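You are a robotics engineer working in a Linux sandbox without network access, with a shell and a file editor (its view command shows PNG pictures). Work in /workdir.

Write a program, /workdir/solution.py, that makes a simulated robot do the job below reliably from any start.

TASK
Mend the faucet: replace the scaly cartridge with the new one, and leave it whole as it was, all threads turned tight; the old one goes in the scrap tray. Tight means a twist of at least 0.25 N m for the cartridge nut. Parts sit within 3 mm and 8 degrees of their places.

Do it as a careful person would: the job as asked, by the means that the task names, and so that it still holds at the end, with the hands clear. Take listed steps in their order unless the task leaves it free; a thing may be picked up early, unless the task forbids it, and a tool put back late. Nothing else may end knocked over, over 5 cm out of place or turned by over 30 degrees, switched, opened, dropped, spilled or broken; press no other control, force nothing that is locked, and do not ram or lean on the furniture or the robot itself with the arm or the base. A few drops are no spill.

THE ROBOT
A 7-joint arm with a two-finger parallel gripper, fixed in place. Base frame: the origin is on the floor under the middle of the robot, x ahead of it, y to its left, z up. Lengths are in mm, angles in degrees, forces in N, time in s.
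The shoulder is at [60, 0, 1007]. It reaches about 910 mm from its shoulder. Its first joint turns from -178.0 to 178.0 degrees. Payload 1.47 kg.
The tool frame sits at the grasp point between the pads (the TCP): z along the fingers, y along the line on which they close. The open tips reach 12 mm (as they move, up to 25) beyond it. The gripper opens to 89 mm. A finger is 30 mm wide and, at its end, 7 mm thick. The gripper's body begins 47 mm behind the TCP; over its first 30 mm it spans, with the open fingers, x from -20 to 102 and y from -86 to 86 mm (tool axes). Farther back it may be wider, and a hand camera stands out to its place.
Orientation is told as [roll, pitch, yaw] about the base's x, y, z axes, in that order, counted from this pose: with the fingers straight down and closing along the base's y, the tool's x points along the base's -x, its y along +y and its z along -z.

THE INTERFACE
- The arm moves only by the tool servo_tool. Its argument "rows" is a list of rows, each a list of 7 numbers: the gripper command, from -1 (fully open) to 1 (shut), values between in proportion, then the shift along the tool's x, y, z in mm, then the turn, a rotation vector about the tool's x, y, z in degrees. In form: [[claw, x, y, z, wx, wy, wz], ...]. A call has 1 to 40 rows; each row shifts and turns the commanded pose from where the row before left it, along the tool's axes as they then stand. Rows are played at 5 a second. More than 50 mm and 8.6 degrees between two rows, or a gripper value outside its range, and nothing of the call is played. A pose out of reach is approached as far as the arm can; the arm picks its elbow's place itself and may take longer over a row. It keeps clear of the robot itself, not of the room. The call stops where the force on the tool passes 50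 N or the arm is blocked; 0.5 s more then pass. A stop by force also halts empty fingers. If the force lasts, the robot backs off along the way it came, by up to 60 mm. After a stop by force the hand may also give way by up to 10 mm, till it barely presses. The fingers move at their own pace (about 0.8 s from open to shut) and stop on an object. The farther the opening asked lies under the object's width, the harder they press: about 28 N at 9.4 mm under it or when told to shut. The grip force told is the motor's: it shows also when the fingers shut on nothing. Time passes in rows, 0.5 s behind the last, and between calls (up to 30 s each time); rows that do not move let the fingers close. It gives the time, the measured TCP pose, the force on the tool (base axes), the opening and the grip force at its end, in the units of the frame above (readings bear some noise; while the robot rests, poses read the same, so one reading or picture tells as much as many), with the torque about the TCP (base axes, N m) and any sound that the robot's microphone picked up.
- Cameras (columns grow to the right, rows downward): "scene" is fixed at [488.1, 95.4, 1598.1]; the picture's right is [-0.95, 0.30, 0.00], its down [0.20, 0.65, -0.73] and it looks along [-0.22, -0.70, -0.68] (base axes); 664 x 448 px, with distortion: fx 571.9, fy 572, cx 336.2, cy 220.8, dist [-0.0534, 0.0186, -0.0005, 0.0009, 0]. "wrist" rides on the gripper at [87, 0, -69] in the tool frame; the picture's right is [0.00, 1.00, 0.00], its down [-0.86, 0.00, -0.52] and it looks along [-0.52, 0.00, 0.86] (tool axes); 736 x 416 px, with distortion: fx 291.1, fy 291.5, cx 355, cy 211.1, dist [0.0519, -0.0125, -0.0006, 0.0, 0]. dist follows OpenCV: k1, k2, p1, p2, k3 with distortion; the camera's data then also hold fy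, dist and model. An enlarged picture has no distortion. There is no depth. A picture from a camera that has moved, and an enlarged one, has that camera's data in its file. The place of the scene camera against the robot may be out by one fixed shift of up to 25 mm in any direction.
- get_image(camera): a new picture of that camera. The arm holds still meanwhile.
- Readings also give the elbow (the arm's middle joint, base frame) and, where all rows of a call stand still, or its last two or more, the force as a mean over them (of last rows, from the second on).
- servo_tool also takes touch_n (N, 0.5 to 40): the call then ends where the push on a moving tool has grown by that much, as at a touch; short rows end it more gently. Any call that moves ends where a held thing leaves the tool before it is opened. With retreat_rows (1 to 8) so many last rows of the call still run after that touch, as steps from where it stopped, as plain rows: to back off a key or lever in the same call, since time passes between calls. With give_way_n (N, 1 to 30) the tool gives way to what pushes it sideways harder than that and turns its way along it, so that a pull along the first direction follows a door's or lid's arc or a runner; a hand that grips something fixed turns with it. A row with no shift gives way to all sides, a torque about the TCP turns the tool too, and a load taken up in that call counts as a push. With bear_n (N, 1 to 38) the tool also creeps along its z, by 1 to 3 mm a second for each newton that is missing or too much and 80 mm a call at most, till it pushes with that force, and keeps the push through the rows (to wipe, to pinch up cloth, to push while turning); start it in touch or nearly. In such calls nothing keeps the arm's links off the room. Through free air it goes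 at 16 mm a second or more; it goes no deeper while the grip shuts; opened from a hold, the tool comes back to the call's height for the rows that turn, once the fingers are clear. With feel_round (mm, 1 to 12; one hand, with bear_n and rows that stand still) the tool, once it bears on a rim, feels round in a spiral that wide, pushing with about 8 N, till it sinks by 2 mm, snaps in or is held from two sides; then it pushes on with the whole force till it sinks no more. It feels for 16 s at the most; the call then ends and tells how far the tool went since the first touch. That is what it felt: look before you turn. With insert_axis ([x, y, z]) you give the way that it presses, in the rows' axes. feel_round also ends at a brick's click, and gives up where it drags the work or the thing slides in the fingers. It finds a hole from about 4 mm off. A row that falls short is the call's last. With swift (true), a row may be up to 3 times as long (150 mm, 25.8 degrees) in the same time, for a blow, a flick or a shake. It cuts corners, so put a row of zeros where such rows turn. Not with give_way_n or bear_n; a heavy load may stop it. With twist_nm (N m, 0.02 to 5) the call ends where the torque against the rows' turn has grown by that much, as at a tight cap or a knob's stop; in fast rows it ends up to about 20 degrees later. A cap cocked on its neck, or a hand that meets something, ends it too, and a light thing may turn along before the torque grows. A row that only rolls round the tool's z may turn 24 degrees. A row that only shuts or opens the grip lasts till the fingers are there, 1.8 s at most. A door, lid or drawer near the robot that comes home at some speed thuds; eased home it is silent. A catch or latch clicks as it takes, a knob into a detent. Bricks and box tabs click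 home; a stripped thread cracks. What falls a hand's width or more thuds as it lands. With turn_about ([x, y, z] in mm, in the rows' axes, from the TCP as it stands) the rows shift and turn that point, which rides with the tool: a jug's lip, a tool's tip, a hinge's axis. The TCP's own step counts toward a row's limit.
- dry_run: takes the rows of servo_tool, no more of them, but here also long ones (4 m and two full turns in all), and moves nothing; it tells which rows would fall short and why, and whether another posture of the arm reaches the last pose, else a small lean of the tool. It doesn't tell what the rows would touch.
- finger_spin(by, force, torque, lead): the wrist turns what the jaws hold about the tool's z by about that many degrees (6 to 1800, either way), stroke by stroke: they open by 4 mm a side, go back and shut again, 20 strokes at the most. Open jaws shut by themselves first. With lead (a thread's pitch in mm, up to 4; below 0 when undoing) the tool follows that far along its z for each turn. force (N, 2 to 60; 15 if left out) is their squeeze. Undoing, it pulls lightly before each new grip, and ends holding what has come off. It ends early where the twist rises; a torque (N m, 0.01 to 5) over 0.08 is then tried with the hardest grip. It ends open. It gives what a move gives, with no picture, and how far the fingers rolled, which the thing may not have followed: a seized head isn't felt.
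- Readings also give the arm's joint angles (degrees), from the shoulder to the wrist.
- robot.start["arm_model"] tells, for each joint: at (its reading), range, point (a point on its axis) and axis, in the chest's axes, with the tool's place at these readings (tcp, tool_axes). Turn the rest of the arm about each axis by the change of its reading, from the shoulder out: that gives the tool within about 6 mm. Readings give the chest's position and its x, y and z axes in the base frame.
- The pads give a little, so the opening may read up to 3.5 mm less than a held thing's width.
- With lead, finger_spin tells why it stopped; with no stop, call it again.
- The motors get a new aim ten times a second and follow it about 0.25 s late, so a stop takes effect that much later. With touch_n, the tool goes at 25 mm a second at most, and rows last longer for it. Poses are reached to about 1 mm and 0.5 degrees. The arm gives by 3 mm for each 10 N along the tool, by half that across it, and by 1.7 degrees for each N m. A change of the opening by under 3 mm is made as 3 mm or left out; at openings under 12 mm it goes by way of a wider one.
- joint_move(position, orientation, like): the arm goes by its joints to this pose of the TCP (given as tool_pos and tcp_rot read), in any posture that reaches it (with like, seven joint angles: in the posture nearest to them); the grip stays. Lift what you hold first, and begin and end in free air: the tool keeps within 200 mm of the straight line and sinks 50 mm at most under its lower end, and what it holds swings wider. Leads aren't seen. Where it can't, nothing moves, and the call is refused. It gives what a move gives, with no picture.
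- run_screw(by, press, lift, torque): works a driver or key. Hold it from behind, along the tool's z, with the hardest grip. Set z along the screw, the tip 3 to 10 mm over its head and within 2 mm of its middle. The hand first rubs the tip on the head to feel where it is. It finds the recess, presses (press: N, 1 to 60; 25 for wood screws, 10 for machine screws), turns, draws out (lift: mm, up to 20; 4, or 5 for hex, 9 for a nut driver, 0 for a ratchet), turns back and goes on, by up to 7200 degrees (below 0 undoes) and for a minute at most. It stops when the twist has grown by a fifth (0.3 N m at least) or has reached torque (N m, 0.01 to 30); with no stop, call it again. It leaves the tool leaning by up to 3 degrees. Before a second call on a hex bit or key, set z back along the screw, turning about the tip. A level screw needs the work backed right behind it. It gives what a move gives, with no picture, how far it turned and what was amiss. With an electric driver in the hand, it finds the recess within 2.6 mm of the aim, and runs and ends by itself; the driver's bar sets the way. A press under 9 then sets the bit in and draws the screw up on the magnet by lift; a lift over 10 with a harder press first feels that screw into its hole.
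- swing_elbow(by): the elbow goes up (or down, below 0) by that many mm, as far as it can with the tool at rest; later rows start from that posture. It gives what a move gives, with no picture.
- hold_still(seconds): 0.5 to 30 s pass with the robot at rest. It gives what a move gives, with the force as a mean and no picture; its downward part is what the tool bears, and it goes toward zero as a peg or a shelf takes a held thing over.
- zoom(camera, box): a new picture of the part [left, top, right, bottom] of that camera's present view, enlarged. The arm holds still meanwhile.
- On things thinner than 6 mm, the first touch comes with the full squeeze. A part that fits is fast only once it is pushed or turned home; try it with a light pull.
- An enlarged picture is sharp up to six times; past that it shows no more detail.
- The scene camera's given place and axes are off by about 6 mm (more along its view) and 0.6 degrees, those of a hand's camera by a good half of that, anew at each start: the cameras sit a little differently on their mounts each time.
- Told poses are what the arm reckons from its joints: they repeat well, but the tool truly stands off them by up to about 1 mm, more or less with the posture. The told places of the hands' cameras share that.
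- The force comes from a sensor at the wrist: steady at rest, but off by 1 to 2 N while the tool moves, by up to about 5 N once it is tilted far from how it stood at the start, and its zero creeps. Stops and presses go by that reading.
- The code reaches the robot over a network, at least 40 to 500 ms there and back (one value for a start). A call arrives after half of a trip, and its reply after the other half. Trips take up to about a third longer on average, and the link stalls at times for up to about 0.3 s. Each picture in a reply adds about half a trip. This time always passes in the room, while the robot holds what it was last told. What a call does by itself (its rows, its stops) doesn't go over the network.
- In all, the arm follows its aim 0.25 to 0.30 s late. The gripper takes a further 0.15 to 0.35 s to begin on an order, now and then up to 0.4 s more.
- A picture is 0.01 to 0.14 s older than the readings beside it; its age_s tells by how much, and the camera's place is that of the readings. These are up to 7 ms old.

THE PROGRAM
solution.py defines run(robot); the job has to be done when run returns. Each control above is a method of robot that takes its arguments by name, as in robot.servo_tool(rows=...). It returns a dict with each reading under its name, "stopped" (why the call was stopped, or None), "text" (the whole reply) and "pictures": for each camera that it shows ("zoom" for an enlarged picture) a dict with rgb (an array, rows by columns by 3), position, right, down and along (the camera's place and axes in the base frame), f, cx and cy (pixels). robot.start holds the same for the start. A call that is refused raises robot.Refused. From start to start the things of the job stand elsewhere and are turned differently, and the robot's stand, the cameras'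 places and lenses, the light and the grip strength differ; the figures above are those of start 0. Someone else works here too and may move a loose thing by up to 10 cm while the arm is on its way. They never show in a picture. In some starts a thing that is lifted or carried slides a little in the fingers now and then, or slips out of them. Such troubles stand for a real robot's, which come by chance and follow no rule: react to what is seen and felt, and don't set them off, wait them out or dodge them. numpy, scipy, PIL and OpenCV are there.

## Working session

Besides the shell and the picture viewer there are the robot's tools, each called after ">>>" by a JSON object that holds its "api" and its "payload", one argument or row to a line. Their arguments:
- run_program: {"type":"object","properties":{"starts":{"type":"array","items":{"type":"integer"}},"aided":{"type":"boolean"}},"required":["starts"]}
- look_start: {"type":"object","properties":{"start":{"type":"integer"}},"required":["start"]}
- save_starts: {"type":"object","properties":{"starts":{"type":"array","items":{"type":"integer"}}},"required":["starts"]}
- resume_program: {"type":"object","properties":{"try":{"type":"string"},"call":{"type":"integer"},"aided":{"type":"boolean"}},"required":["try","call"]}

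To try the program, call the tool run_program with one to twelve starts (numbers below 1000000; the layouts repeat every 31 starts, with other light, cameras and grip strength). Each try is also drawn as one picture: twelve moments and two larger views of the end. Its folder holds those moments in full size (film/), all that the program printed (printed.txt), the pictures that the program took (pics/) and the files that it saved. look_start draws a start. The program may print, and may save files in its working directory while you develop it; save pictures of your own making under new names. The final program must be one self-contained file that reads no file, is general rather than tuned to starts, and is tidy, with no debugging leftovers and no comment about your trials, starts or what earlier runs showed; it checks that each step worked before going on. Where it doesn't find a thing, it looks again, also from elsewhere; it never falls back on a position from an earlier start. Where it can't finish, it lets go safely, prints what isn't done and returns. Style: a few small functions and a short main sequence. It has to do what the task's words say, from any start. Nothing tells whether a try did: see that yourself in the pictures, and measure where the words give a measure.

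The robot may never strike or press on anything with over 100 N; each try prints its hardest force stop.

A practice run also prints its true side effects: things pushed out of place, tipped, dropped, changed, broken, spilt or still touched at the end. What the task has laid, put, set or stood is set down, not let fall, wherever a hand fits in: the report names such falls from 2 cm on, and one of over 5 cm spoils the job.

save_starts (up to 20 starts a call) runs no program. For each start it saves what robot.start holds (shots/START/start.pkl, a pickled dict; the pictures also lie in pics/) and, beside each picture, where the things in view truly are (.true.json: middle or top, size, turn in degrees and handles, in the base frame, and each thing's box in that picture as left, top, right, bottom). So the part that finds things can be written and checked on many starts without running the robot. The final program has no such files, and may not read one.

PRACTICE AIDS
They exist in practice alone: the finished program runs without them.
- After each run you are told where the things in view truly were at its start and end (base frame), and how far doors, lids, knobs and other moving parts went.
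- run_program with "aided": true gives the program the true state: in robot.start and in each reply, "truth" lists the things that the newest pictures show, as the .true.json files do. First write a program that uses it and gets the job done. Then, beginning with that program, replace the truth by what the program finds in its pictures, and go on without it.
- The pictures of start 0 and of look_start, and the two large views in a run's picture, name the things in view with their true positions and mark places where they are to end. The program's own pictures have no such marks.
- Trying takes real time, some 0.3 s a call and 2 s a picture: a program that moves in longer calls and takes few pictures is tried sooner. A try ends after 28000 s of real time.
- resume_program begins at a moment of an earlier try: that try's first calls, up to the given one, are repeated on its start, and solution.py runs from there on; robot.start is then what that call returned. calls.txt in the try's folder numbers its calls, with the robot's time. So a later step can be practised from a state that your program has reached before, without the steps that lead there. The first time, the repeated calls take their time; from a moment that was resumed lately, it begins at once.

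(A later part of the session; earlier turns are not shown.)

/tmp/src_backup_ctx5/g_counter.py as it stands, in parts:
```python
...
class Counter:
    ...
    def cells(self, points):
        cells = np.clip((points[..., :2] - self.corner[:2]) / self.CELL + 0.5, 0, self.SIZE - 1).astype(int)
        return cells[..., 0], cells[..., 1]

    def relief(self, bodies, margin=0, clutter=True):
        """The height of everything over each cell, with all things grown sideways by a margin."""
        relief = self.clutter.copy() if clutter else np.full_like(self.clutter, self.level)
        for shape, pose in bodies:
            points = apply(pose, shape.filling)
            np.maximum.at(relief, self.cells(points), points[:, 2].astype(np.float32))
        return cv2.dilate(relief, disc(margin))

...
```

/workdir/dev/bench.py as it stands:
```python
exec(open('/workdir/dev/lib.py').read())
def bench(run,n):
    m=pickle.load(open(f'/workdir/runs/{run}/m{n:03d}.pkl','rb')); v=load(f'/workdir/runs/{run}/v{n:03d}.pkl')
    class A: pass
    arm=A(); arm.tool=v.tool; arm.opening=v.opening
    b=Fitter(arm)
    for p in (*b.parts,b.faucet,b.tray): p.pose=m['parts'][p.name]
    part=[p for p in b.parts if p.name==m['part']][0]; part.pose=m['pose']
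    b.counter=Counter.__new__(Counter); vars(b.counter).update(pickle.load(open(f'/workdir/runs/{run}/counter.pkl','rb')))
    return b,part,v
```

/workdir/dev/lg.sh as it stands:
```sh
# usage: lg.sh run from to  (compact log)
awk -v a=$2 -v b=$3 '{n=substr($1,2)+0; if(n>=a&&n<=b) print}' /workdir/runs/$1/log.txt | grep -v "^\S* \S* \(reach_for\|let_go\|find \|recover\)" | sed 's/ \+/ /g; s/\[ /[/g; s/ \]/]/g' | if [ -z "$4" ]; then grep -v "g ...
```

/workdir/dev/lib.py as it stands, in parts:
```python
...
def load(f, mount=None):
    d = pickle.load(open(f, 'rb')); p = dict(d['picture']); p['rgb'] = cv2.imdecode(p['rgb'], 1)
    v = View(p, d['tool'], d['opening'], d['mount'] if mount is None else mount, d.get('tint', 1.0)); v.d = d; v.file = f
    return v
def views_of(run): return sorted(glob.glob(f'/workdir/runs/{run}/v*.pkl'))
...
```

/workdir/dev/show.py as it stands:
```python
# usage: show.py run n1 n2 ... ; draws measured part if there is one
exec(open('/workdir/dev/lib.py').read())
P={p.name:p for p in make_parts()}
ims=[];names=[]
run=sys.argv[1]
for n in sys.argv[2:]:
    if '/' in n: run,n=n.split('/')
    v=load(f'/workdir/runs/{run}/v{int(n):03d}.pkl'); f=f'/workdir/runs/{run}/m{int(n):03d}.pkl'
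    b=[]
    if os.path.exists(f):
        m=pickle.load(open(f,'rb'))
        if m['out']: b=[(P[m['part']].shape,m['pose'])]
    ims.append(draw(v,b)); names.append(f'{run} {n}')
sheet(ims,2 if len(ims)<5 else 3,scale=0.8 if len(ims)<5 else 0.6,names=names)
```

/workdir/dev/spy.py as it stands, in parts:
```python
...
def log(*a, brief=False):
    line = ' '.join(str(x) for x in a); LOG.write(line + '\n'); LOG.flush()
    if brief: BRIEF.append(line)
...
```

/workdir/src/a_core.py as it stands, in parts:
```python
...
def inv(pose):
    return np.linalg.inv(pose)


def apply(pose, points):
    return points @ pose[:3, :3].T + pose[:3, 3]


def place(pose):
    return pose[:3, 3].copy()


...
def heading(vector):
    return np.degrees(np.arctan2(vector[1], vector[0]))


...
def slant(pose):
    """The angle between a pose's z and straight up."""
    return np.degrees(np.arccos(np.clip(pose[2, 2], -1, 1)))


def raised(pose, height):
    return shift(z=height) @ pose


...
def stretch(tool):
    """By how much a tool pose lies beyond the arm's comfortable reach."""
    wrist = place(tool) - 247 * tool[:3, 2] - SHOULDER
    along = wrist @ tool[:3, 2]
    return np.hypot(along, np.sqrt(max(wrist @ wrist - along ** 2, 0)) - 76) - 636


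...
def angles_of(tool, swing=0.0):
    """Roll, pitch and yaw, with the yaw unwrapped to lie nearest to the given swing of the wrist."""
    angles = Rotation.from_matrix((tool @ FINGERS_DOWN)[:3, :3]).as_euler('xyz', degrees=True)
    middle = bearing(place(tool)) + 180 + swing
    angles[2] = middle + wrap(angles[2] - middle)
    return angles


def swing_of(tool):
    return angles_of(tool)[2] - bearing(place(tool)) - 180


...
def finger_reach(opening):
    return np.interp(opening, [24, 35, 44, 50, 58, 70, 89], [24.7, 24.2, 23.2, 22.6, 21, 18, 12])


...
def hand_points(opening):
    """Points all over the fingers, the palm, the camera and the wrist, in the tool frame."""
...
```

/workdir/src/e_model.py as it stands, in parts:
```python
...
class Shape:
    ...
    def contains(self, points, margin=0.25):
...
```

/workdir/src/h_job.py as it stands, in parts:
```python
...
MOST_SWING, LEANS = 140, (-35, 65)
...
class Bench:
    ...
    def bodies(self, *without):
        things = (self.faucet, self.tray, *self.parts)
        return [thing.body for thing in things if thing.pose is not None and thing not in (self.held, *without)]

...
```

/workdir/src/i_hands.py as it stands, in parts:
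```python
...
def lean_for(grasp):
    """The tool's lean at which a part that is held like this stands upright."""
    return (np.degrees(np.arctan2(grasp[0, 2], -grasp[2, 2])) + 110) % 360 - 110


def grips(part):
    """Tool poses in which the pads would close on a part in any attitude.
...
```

```bash
cd /workdir && cat > dev/slips.py <<'E'
import glob,re,sys
for f in sorted(glob.glob('runs/*/log.txt')):
    if f.split('/')[1][:3] < (sys.argv[1] if len(sys.argv)>1 else '0'): continue
    L=open(f).read().split('\n'); last=-99
    for i,l in enumerate(L):
        if 'DROP' in l: last=i
        if 'TROUBLE' in l and 'slipped' in l and i-last>2:
            n=int(l[1:].split()[0]); run=f.split('/')[1]
            calls=open(f'runs/{run}/calls.txt').read().split('\n')
            print(run,l[:70])
            for c in calls:
                if c and c.split()[0].isdigit() and n-1<=int(c.split()[0])<=n-1: print('    ',c[:150])
            nxt=[x for x in L[i:] if 'measure ->' in x and ' True ' in x][:1]
            gos=[x for x in L[i:] if 'go ->' in x][:1]
            print('     at',re.sub(' +',' ',gos[0])[:55] if gos else '', '| found', re.sub(' +',' ',nxt[0].split('True')[1])[:90] if nxt else '')
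E
python dev/slips.py | cut -c1-190
```

```text
022_start2 [244 t595] TROUBLE in go: the handle slipped out of the fingers
     243 592.9 s servo_tool
     at [246 t598] go -> 1 [115.3 -0.1 175.7] sw 95 err [ 0.2 - | found  first 0.33 best 0.58 n29 [164.8 24.2 20.4] slant 88.2 yaw 15 | err [-0.1 0.7 -3.2] true s
025_start13 [105 t284] TROUBLE in go: the old cartridge slipped out of the fingers
     104 281.4 s servo_tool
     at [107 t287] go -> 2 [ -0.2 0.6 244.7] sw -4 err [-0.7 -0 | found  first 0.63 best 0.63 n1 [ 0. -0.7 141. ] slant 1.6 yaw 45 | err [-1.7 -0.4 10.9] true sla
025_start14 [86 t257] TROUBLE in go: the cartridge nut slipped out of the fingers
     85 254.8 s servo_tool
     at [88 t261] go -> 2 [ 0.1 1.5 251.6] sw 151 err [-0. -0.4 | found  first 0.79 best 0.79 n1 [ -0.1 0.2 138.2] slant 0.4 yaw 53 | err [ 0.1 -0.5 0.7] true sla
025_start14 [129 t464] TROUBLE in go: the old cartridge slipped out of the fingers
     128 461.8 s servo_tool
     at [131 t468] go -> 2 [ -1.1 -0.4 243.3] sw -20 err [-0.4  | found  first 0.63 best 0.63 n1 [ -0.3 -0.9 139.5] slant 1.5 yaw 48 | err [ 0.9 -1.9 8.9] true sl
026_start13 [71 t116] TROUBLE in go: the cover ring slipped out of the fingers
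     70 113.2 s servo_tool
     at [73 t120] go -> 2 [-148.6 -45.7 83.1] sw 90 err [ 0.3 0 | found  first 0.75 best 0.75 n1 [-146.3 -39.5 8.9] slant 5.8 yaw 0 | err [-2.2 0.7 0.8] true slan
026_start13 [154 t373] TROUBLE in go: the cartridge nut slipped out of the fingers
     153 370.7 s servo_tool
     at [156 t377] go -> 2 [178.6 5.1 117.8] sw 2 err [ 0.3 -0. | found  first 0.69 best 0.69 n1 [139.5 116.7 19.3] slant 96.6 yaw -30 | err [ 0.2 -0.7 0.2] true 
026_start23 [98 t251] TROUBLE in go: the cartridge nut slipped out of the fingers
     97 248.7 s servo_tool
     at [100 t254] go -> 2 [ 1.8 3. 250.5] sw 158 err [-0.2 -0. | found  first 0.37 best 0.82 n29 [ 2.1 -0.5 149.8] slant 21.3 yaw 55 | err [-1.6 -1.8 1.3] true s
027_start29 [112 t270] TROUBLE in go: the old cartridge slipped out of the fingers
     111 267.7 s servo_tool
     at [114 t273] go -> 2 [-98.5 -15.6 244.2] sw 8 err [-0.4 - | found  first 0.69 best 0.69 n1 [-155. 7.9 20.5] slant 92.9 yaw -72 | err [1.2 0.2 2.3] true slan
029_start41 [90 t230] TROUBLE in go: the cartridge nut slipped out of the fingers
     89 228.3 s servo_tool
     at [92 t234] go -> 2 [ 1.5 0.7 249.5] sw 163 err [ 0.6 0.1 | found  first 0.21 best 0.50 n29 [-16. 36.1 57.4] slant 105.5 yaw 68 | err [-33.9 13.8 -91.9] tru
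029_start41 [226 t550] TROUBLE in go: the handle slipped out of the fingers
     225 547.6 s servo_tool
     at [228 t553] go -> 2 [174.3 35. 161.5] sw 61 err [-0.1 -0 | found  first 0.66 best 0.66 n1 [170.1 48.4 13.7] slant 5.4 yaw 55 | err [ 0. -0.7 -3.4] true sla
029_start41 [244 t588] TROUBLE in go: the handle slipped out of the fingers
     243 586.4 s servo_tool
     at [246 t592] go -> 2 [132.6 0.6 176. ] sw 71 err [-0.1 -0 | found  first 0.62 best 0.62 n29 [133.1 1.2 12.7] slant 4.2 yaw 47 | err [ 0.2 -1.1 -4.1] true sl
029_start47 [112 t282] TROUBLE in go: the old cartridge slipped out of the fingers
     111 279.4 s servo_tool
     at [114 t285] go -> 2 [ 0.1 0.3 245.8] sw 1 err [ 0.1 0. - | found  first 0.61 best 0.61 n29 [ -0.1 0.4 137.3] slant 1.2 yaw 45 | err [-0.1 -1.3 7.3] true sl
029_start47 [131 t312] TROUBLE in go: the old cartridge slipped out of the fingers
     130 309.6 s servo_tool
     at [133 t315] go -> 2 [ -0.1 0.8 243.9] sw 2 err [-0.7 -0. | found  first 0.60 best 0.61 n29 [ -0.4 0.3 135.8] slant 1.2 yaw 45 | err [-0.8 -1.4 5.8] true sl
```

```bash
cd /workdir && python dev/show.py 032_start80 205 210 287 032_start72/202 239 298 032_start73/80 81 86
```

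```text
(no output)
```

View /tmp/m1.png

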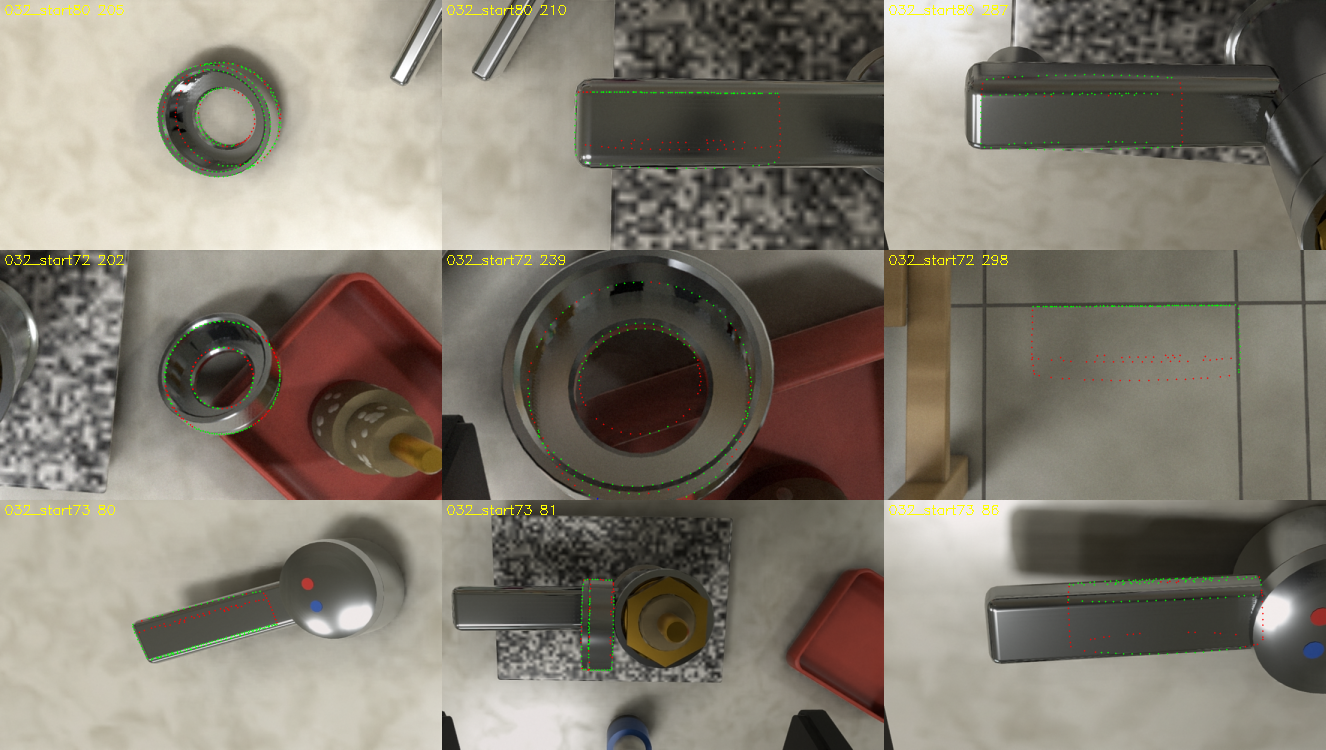

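```bash
cd /workdir && grep -E "measure ->" runs/032_start77/log.txt | tail -12 | cut -c1-150 | head -4; python dev/show.py 032_start73 129 135 032_start74/200 205 032_start77/197 032_start79/145 151; cat dev/lib.py | head -40
```

```text
[197 t410]   measure -> the cartridge nut v197 True first 0.90 best 0.90 n1 [182.8  80.3  12.1] slant 1.1 yaw -1 | err [ 2.5  1.2 -0.2] true slant 0
[202 t417]   measure -> the cartridge nut v202 True first 0.90 best 0.90 n1 [182.7  80.5  12.2] slant 1.2 yaw -1 | err [2.3 1.4 0. ] true slant 0
[207 t423]   measure -> the cartridge nut v207 True first 0.90 best 0.90 n1 [182.8  80.2  12.1] slant 1.2 yaw -1 | err [ 2.6  1.1 -0.2] true slant 0
[212 t430]   measure -> the cartridge nut v212 True first 0.90 best 0.90 n1 [182.6  80.1  12.1] slant 1.2 yaw -1 | err [ 2.5  1.  -0.1] true slant 0
import sys, glob, pickle, os
_src = ''.join(open(f).read() for f in sorted(glob.glob('/workdir/src/*.py')))
exec(compile(_src, 'src', 'exec'))
np.set_printoptions(precision=2, suppress=True, linewidth=200)
def tw(T): return np.r_[place(T), Rotation.from_matrix(T[:3, :3]).as_rotvec(degrees=True)]
def load(f, mount=None):
    d = pickle.load(open(f, 'rb')); p = dict(d['picture']); p['rgb'] = cv2.imdecode(p['rgb'], 1)
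    v = View(p, d['tool'], d['opening'], d['mount'] if mount is None else mount, d.get('tint', 1.0)); v.d = d; v.file = f
    return v
def views_of(run): return sorted(glob.glob(f'/workdir/runs/{run}/v*.pkl'))
def sheet(ims, cols, out='/tmp/m1.png', scale=1.0, names=None):
    t = []
    for k, i in enumerate(ims):
        i = cv2.resize(np.ascontiguousarray(i[..., ::-1]), None, fx=scale, fy=scale, interpolation=cv2.INTER_AREA)
        if names: cv2.putText(i, str(names[k]), (4, 14), 0, 0.45, (0, 255, 255), 1)
        t.append(i)
    h = max(i.shape[0] for i in t); w = max(i.shape[1] for i in t)
    t = [np.pad(i, ((0, h - i.shape[0]), (0, w - i.shape[1]), (0, 0))) for i in t]
    while len(t) % cols: t.append(t[0] * 0)
    cv2.imwrite(out, np.vstack([np.hstack(t[k:k + cols]) for k in range(0, len(t), cols)]))
def draw(v, bodies, others=(), edges=False):
    im = v.rgb.copy()
    if edges: im[v.gaps.min(0) == 0] = (255, 0, 255)
    if bodies:
        p, t = visible_edges(bodies, v, others); uv = v.project(p); ok = v.sample(v.unhidden, uv)
        _, off, gap, px = edge_offsets(v, p, t)
        for q, o, g in zip(uv, ok, gap):
            cv2.circle(im, tuple(np.round(np.clip(q, -999, 1999)).astype(int).tolist()), 1, (0, 0, 255) if not o else (0, 255, 0) if g < 1.5 * max(px, 0.3) else (255, 0, 0), -1)
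    return im
```

View /tmp/m1.png

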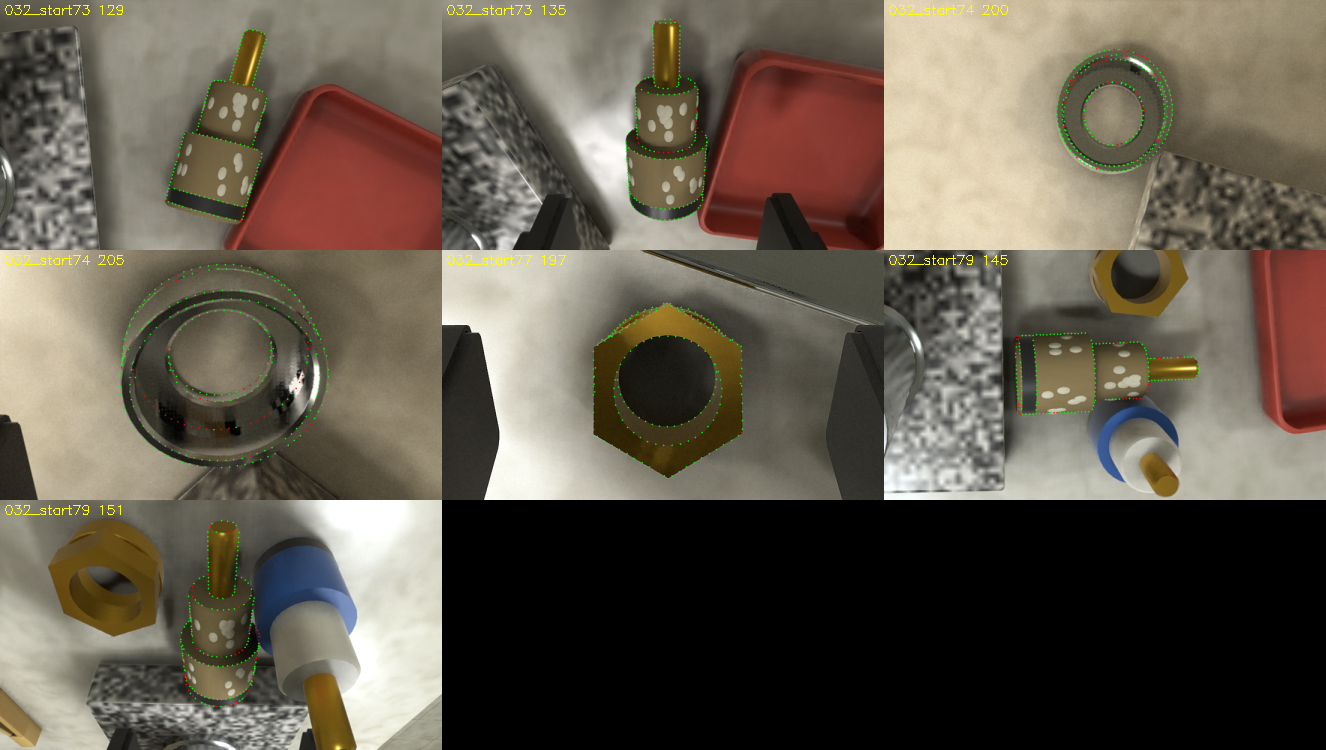

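```bash
cd /workdir && cat > dev/why.py <<'E'
exec(open('/workdir/dev/bench.py').read())
run,n=sys.argv[1],int(sys.argv[2])
b,part,v=bench(run,n)
for p in (*b.parts,b.tray):
    if p.pose is not None: print(p.name, apply(inv(b.faucet.pose),p.middle).round(), round(slant(p.pose)), round(heading((inv(b.faucet.pose)@p.pose)[:3,0])))
known=b.counter.relief(b.bodies(part),clutter=False)
rows=[]
for (tool,slack,h),play in product(grips(part),(16,8)):
    op=round(part.span+play); hand=hand_points(op)+(0,0,finger_reach(part.span)-finger_reach(op))
    pts=apply(tool,hand); d=known[b.counter.cells(pts)]-pts[:,2]; k=d.argmax()
    lift=max(0,d[k]+2); t=raised(tool,lift)
    self_=part.shape.contains(apply(inv(part.pose),apply(t,hand))).any()
    f=max(0,lift-slack)+max(0,stretch(t))+max(0,abs(swing_of(t))-MOST_SWING)+20*self_
    rows.append((f,lift,slack,stretch(t),swing_of(t),self_,play,hand[k].round(),apply(inv(b.faucet.pose),pts[k]).round(),lean_for(inv(t)@part.pose)))
for r in sorted(rows,key=lambda r:r[0])[:6]: print('f %.1f lift %.1f slack %d stretch %.0f swing %.0f self %d play %d'%r[:7],r[7],r[8],round(r[9]))
E
python dev/why.py 032_start74 205; python dev/why.py 032_start77 197
```

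```text
the handle [ 48.  -0. 104.] 7 -3
the cover ring [135. -72.   9.] 179 -48
the cartridge nut [ -0.  -1. 134.] 0 -176
the old cartridge [-156.  -54.   46.] 0 -25
the new cartridge [ -0.  -1. 131.] 0 -30
the scrap tray [-155.  -53.   11.] 0 -17
f 20.7 lift 25.7 slack 5 stretch -10 swing 28 self 0 play 8 [-47. -28. -82.] [114.  -7. 102.] 190
f 22.6 lift 27.6 slack 5 stretch -10 swing 28 self 0 play 16 [-47. -28. -81.] [114.  -7. 100.] 190
f 25.7 lift 30.7 slack 5 stretch -14 swing 13 self 0 play 8 [-52. -28. -82.] [129.   1. 101.] 190
f 26.0 lift 31.0 slack 5 stretch -13 swing -17 self 0 play 8 [-52.   4. -82.] [134.  -4. 101.] 190
f 26.5 lift 31.5 slack 5 stretch -8 swing -32 self 0 play 8 [-58.  28. -82.] [130.   6. 100.] 190
f 26.6 lift 31.6 slack 5 stretch -15 swing -2 self 0 play 8 [-58. -12. -82.] [131.   2. 100.] 190
the handle [138.  15.  17.] 1 42
the cover ring [-159.  -12.   10.] 0 51
the cartridge nut [183.  80.  12.] 1 -46
the old cartridge [-211.   85.   46.] 0 -47
the new cartridge [ -0.  -0. 132.] 0 -31
the scrap tray [-210.   85.   11.] 0 4
f 7.8 lift 11.8 slack 4 stretch -230 swing 23 self 0 play 16 [ 0. 26. 24.] [170.  56.  18.] 35
f 8.0 lift 12.0 slack 4 stretch -230 swing 23 self 0 play 8 [ 0. 22. 24.] [173.  59.  18.] 35
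f 10.8 lift 14.8 slack 4 stretch -187 swing 22 self 0 play 16 [ 0. 26. 24.] [169.  57.  15.] 22
f 11.0 lift 15.0 slack 4 stretch -187 swing 22 self 0 play 8 [ 0. 22. 24.] [172.  60.  15.] 22
f 12.0 lift 16.0 slack 4 stretch -140 swing 22 self 0 play 16 [ 5. 26. 24.] [170.  56.  14.] 10
f 12.3 lift 16.3 slack 4 stretch -140 swing 22 self 0 play 8 [ 5. 22. 24.] [173.  59.  14.] 10
```

```bash
cd /workdir && sh dev/lg.sh 032_start76 40 80 all | cut -c1-175 | head -40; python - <<'E'
import pickle,glob
prev=None
for f in sorted(glob.glob('/workdir/runs/032_start76/v*.pkl')):
    t=pickle.load(open(f,'rb'))['truth']
    if 'lipstick' in t and t['lipstick']['centre']!=prev: prev=t['lipstick']['centre']; print(f[-8:],prev)
E
```

```text
[40 t51] see_tray -> [-203.1 -4.3 -0.] true [363.0, -470.0, 824.0] [363.56 -468.03 820.07]
[40 t51] set_up -> mount [0.68 0.69 0.55 0.31 0.03 0.15] faucet [504.76 -322.03 820.07] turn 0.5
[40 t51] leads the new cartridge
[40 t51] leads the new cartridge
[42 t60] go -> 19 [-5.2 30. 230.5] sw 0 err [-0.2 0.2 -0.6 0.2 -0.4 -0.] F [0.1, -0.2, -0.3] w 88.8 J [-132 -49 70 113 57 74 -38] 
[43 t60] track_faucet -> True [504.76 -322.03 820.07] 45.0
[44 t60] measure -> the new cartridge v44 True first 0.76 best 0.76 n1 [-96.4 77.8 40.9] slant 0.1 yaw 4 | err [0.6 -0.2 0.9] true slant 0
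[45 t60] measure -> the new cartridge v45 False first 0.01 best 0.27 n29 [-0. -0. 140.3] slant 0.0 yaw 45 | err [123.8 13. 100.4] true slant 0
[46 t60] measure -> the new cartridge v46 True first 0.15 best 0.78 n29 [-96.6 78. 40.3] slant 0.2 yaw 0 | err [0.3 -0.1 0.4] true slant 0
[47 t70] go -> 8 [-96.3 77.2 121.2] sw 1 err [0.8 -0.3 0.7 0. 0.2 0.1] F [0.1, -0.3, -0.1] w 88.8 J [-146 -49 81 117 50 78 -38] 
[49 t72] measure -> the new cartridge v49 True first 0.78 best 0.78 n1 [-97.4 78.7 39.5] slant 0.4 yaw 0 | err [-0.8 -0.3 -0.4] true slant 0
[49 t72] persist =========== take_off the handle
[50 t77] go -> 14 [0.4 0.5 217.2] sw 81 err [0.4 -0.5 0.1 -0. -0.3 -0.] F [0.0, -0.2, -0.2] w 54.7 J [-160 -33 104 86 32 86 -102] 
[52 t78] track_faucet -> True [504.05 -322.74 820.07] 44.7
[53 t78] measure_faucet -> 0.64 [504.66 -321.9 820.08] 44.7
[53 t78] measure -> the handle v53 True first 0.77 best 0.77 n1 [0.3 -0.2 164.9] slant 3.6 yaw 44 | err [-0.8 -0.2 -0.2] true slant 2
[53 t78] take the handle
[55 t82] go -> 2 [1. -0.5 216.4] sw 80 err [0.1 0.3 0.2 0.1 0.5 -0.1] F [-0.1, -0.1, 0.0] w 60.1 J [-159 -34 103 86 30 85 -100] 
[56 t85] go -> 1 [0.7 -0.2 175.8] sw 80 err [-0.3 0.1 -0.3 0.2 -0.2 -0.1] F [-0.2, 0.0, -0.1] w 60.1 J [-157 -36 104 92 32 79 -101] 
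[58 t88] go -> 1 [2.1 0.6 207.4] sw 80 err [-0.4 -0.6 -0.4 0. 0. 0.] F [0.0, -0.1, -0.8] w 43.5 J [-158 -35 103 88 30 84 -100] 
[58 t88] set_aside 
[59 t88] measure -> the handle v59 True first 0.75 best 0.75 n1 HELD lean -0.9 [1.9 0.8 195.6] slant 2.9 yaw 45 | err [-0.4 -0.3 -1.1] true slant 2
[60 t91] DROP the handle at [35. -19.3 198.]
[64 t96] TROUBLE in go: the handle slipped out of the fingers
[66 t100] go -> 2 [37.3 -18.5 245.6] sw 77 err [-0.2 -0.6 -0.8 0. 0. 0.] F [-0.1, 0.0, -0.2] w 38.8 J [-166 -38 108 72 33 93 -96] 
[66 t100] leads the handle
[66 t100] leads the handle
[68 t103] unwind UNWIND [-175.3, -47.6, 92.6, 50.7, 49.5, 112.3, -98.8]
[69 t107] unwind -> [-32.0, -10.9, -0.8, 96.8, 0.1, 84.1, -0.1] None
[70 t110] go -> 12 [28.1 9.9 231.] sw 0 err [0.5 0.3 -0.9 -0.2 0.1 -0.1] F [-0.2, 0.2, -0.3] w 88.8 J [-31 -2 -1 113 0 50 0] 
[71 t110] track_faucet -> True [504.66 -321.9 820.07] 44.7
[72 t110] measure -> the handle v72 False first 0.26 best 0.31 n29 [-95.5 -139.3 22.] slant 94.3 yaw -133 | err [-160. -151.9 5.5] true slant 0
[73 t110] measure -> the handle v73 False first 0.26 best 0.42 n29 [-0. -0. 174.1] slant 0.0 yaw 45 | err [-145.3 61. 160.1] true slant 0
[74 t110] measure -> the handle v74 True first 0.43 best 0.63 n29 [59.9 -150.3 18.] slant 1.6 yaw 57 | err [-2.4 0.8 3.9] true slant 0
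[75 t110] measure -> the handle v75 True first 0.34 best 0.64 n29 [59.9 -150.4 17.7] slant 1.3 yaw 57 | err [-2.4 0.8 3.6] true slant 0
[76 t137] go -> 11 [59.8 -150.3 70.7] sw 66 err [-0.1 0.1 1.2 0. -0.1 0.] F [-0.3, -0.1, -0.1] w 88.8 J [-34 54 3 50 -2 73 -65] 
[78 t139] measure -> the handle v78 True first 0.55 best 0.81 n29 [60.4 -151.7 15.] slant 0.9 yaw 56 | err [-0.4 -0.2 0.4] true slant 0
[78 t139] persist =========== take_off the cover ring
[79 t146] go -> 11 [0.4 0.5 185.2] sw 110 err [0.6 -0.2 -0.4 0.1 -0.1 0.1] F [-0.3, 0.0, -0.3] w 74.1 J [-43 14 9 93 -2 73 -109] 
v003.pkl [686.0, -360.0, 853.0]
v071.pkl [758.0, -361.0, 830.0]
```

```bash
cd /workdir && python - <<'E'
import glob,re,numpy as np
for f in sorted(glob.glob('runs/03[012]*/log.txt')):
    J=np.array([[int(x) for x in m.split()] for m in re.findall(r' J \[([-\d ]+)\]',open(f).read())])
    print(f.split('/')[1][:11], 'first',J[0][[0,2,4]],'J1',J[:,0].min(),J[:,0].max(),'J2',J[:,1].min(),J[:,1].max(),'|J3|',abs(J[:,2]).max(),'|J5|',abs(J[:,4]).max(),'unw',open(f).read().count('UNWIND')-1)
E
```

```text
030_start52 first [-46  -5  -2] J1 -55 -2 J2 -14 46 |J3| 48 |J5| 21 unw 0
030_start53 first [-30  -8   2] J1 -94 -10 J2 -5 48 |J3| 43 |J5| 118 unw 1
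030_start54 first [-31 -12   3] J1 -49 -6 J2 11 48 |J3| 31 |J5| 20 unw 0
030_start55 first [-45  -1   0] J1 -55 -16 J2 -9 41 |J3| 35 |J5| 20 unw 0
030_start56 first [-47  -4   0] J1 -63 -27 J2 2 50 |J3| 32 |J5| 25 unw 0
030_start57 first [-40  -6  -1] J1 -49 -3 J2 -8 53 |J3| 38 |J5| 20 unw 0
030_start58 first [-39  -7  -1] J1 -64 43 J2 -18 82 |J3| 82 |J5| 35 unw 0
030_start59 first [-45  -1   0] J1 -60 -16 J2 10 50 |J3| 26 |J5| 21 unw 0
031_start60 first [-37  -3  -1] J1 -56 -16 J2 -9 37 |J3| 26 |J5| 12 unw 0
031_start61 first [-43  -9   2] J1 -60 -15 J2 12 46 |J3| 28 |J5| 17 unw 0
031_start62 first [-33 -14   4] J1 -60 -22 J2 11 50 |J3| 41 |J5| 19 unw 0
031_start63 first [-38   1   0] J1 -52 -22 J2 12 46 |J3| 25 |J5| 20 unw 0
031_start64 first [-41 -11   3] J1 -70 -15 J2 12 51 |J3| 25 |J5| 16 unw 0
031_start65 first [-33  -4   0] J1 -48 -11 J2 3 53 |J3| 31 |J5| 23 unw 0
031_start66 first [-43  -4   0] J1 -62 -28 J2 1 46 |J3| 25 |J5| 16 unw 0
031_start67 first [-43  -4   1] J1 -53 -12 J2 -1 46 |J3| 25 |J5| 16 unw 0
031_start68 first [-26 -12   3] J1 -55 -9 J2 1 49 |J3| 15 |J5| 9 unw 0
031_start69 first [-45  -6  -1] J1 -54 -18 J2 -8 37 |J3| 30 |J5| 29 unw 0
031_start70 first [-50  -1   0] J1 -65 -16 J2 -2 47 |J3| 29 |J5| 18 unw 0
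031_start71 first [-42   1   0] J1 -49 -15 J2 11 46 |J3| 19 |J5| 12 unw 0
032_start72 first [-33  -5   1] J1 -74 -5 J2 1 65 |J3| 46 |J5| 58 unw 0
032_start73 first [-35 -12   3] J1 -53 -23 J2 10 46 |J3| 18 |J5| 12 unw 0
032_start74 first [-42   1   0] J1 -62 -17 J2 11 57 |J3| 23 |J5| 14 unw 0
032_start75 first [-50  -7  -1] J1 -104 50 J2 -22 54 |J3| 139 |J5| 49 unw 1
032_start76 first [-132   70   57] J1 -166 69 J2 -49 75 |J3| 108 |J5| 159 unw 2
032_start77 first [-31 -11   3] J1 -62 -7 J2 2 47 |J3| 30 |J5| 56 unw 0
032_start78 first [-20 -29   8] J1 -74 -14 J2 4 65 |J3| 33 |J5| 40 unw 0
032_start79 first [-35  -6  -1] J1 -48 -21 J2 -8 46 |J3| 30 |J5| 34 unw 0
032_start80 first [-56   1  -1] J1 -66 -17 J2 6 54 |J3| 30 |J5| 59 unw 0
032_start81 first [-34  -9   2] J1 -52 -20 J2 11 46 |J3| 20 |J5| 12 unw 0
```

```bash
cd /workdir && head -8 runs/032_start76/log.txt | cut -c1-200; head -8 runs/032_start77/log.txt | cut -c1-200 | head -3; python - <<'E'
exec(open('/workdir/dev/lib.py').read())
for f in views_of('032_start76')[:26:2]:
    d=pickle.load(open(f,'rb')); print(f[-8:], place(d['tool']).round(), round(swing_of(d['tool'])), angles_of(d['tool']).round(), round(stretch(d['tool'])))
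E
```

```text
[0 t0] persist =========== prepare 
[0 t0] unwind UNWIND [-36.4, -17.7, 8.6, 91.8, 2.7, 105.7, 152.6]
[1 t4]   unwind -> [-27.7, -11.0, -1.4, 96.9, -0.2, 84.0, 0.0] None
[40 t51]   see_tray -> [-203.1   -4.3   -0. ] true [363.0, -470.0, 824.0] [ 363.56 -468.03  820.07]
[40 t51]   set_up -> mount [0.68 0.69 0.55 0.31 0.03 0.15] faucet [ 504.76 -322.03  820.07] turn 0.5
[40 t51] find the new cartridge
[40 t51] leads the new cartridge
[40 t51] leads the new cartridge
[0 t0] persist =========== prepare 
[0 t0] unwind UNWIND [-31.7, -15.6, -6.7, 85.8, -2.0, 109.8, 141.1]
[1 t4]   unwind -> [-31.2, -10.9, -3.9, 96.8, -1.0, 84.1, 0.6] None
v003.pkl [ 541. -269. 1137.] -60 [ 0. 10. 91.] -51
v006.pkl [ 557. -323. 1137.] 60 [ -0.  10. 207.] -17
v009.pkl [ -67. -128. 1137.] 0 [-0. 10. 46.] -272
v012.pkl [ 566. -314. 1136.] -111 [-6.  8. 38.] -7
v015.pkl [ 461. -326. 1137.] 110 [  0.  10. 251.] -43
v018.pkl [ 509. -316. 1045.] 135 [  0.   0. 280.] -83
v021.pkl [ 509. -318. 1100.] 90 [  0.  -0. 235.] -53
v024.pkl [ 509. -317. 1045.] 45 [ -0.   0. 190.] -83
v027.pkl [ 510. -317. 1070.] 0 [ -0.  30. 145.] -203
v030.pkl [ 509. -317. 1100.] 0 [  0.   0. 145.] -54
v033.pkl [ 510. -317. 1045.] -45 [  0.   0. 100.] -82
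v036.pkl [ 509. -317. 1100.] -90 [-0. -0. 55.] -53
v039.pkl [ 510. -318. 1044.] -135 [-0. -0. 10.] -84
```

```bash
cd /workdir && ls runs/032_start76/v0[01]*.pkl | head -12 | tr '\n' ' '; python dev/show.py 032_start76 3 4 6 7 9 12; python - <<'E'
exec(open('/workdir/dev/lib.py').read())
# how far do successive survey spots jump in all runs?
for r in sorted(glob.glob('/workdir/runs/0[23]*')):
    fs=sorted(glob.glob(r+'/v*.pkl'))[:14]; P=[]
    for f in fs:
        d=pickle.load(open(f,'rb'))
        if d['point'] is None and d['tool'][2,3]>1125: P.append(place(d['tool'])[:2])
    if len(P)>2 or len(P)>1 and np.linalg.norm(P[1]-P[0])>75: print(r[-12:],np.round(P).tolist())
E
```

```text
runs/032_start76/v003.pkl runs/032_start76/v004.pkl runs/032_start76/v006.pkl runs/032_start76/v007.pkl runs/032_start76/v009.pkl runs/032_start76/v010.pkl runs/032_start76/v012.pkl runs/032_start76/v013.pkl runs/032_start76/v015.pkl runs/032_start76/v016.pkl runs/032_start76/v018.pkl runs/032_start76/v019.pkl /020_start19 [[534.0, -457.0], [568.0, -450.0], [528.0, -491.0], [550.0, -448.0], [526.0, -473.0]]
s/020_start2 [[477.0, -528.0], [511.0, -527.0], [493.0, -540.0], [494.0, -522.0], [467.0, -543.0], [-419.0, 105.0], [-445.0, 82.0], [-436.0, 122.0], [-428.0, 90.0], [-422.0, 124.0]]
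/024_start11 [[543.0, -379.0], [554.0, -460.0]]
/024_start20 [[529.0, -426.0], [530.0, -412.0], [520.0, -417.0]]
s/024_start3 [[606.0, -371.0], [596.0, -340.0], [597.0, -352.0]]
s/024_start5 [[557.0, -364.0], [558.0, -454.0]]
s/025_start0 [[526.0, -390.0], [570.0, -452.0]]
s/025_start1 [[628.0, -310.0], [629.0, -392.0]]
/025_start14 [[557.0, -229.0], [562.0, -312.0]]
/026_start21 [[454.0, -431.0], [457.0, -417.0], [454.0, -412.0]]
/026_start26 [[459.0, -294.0], [466.0, -312.0], [431.0, -346.0]]
/026_start27 [[471.0, -307.0], [480.0, -393.0]]
/027_start31 [[583.0, -444.0], [569.0, -450.0], [562.0, -452.0]]
/027_start32 [[607.0, -297.0], [630.0, -394.0]]
/027_start33 [[494.0, -424.0], [502.0, -421.0], [526.0, -486.0]]
/027_start34 [[608.0, -359.0], [593.0, -344.0], [593.0, -353.0]]
/027_start36 [[520.0, -426.0], [505.0, -509.0]]
/027_start38 [[423.0, -374.0], [399.0, -475.0]]
/027_start39 [[482.0, -387.0], [485.0, -465.0]]
/027_start40 [[557.0, -347.0], [599.0, -429.0]]
/029_start42 [[548.0, -362.0], [559.0, -471.0]]
/029_start43 [[575.0, -340.0], [592.0, -428.0]]
/029_start51 [[485.0, -342.0], [501.0, -356.0], [539.0, -415.0]]
/030_start53 [[623.0, -306.0], [626.0, -391.0]]
/030_start58 [[463.0, -307.0], [482.0, -395.0]]
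/030_start59 [[554.0, -373.0], [558.0, -457.0]]
/031_start61 [[527.0, -421.0], [525.0, -498.0]]
/031_start63 [[601.0, -303.0], [627.0, -395.0]]
/031_start64 [[508.0, -409.0], [527.0, -504.0]]
/031_start65 [[586.0, -267.0], [591.0, -358.0]]
/031_start66 [[509.0, -353.0], [514.0, -430.0]]
/031_start67 [[573.0, -456.0], [560.0, -444.0], [554.0, -456.0]]
/032_start72 [[612.0, -320.0], [628.0, -394.0]]
/032_start74 [[577.0, -350.0], [587.0, -432.0]]
/032_start76 [[541.0, -269.0], [557.0, -323.0], [-67.0, -128.0], [566.0, -314.0], [461.0, -326.0]]
/032_start78 [[542.0, -364.0], [556.0, -462.0]]
```

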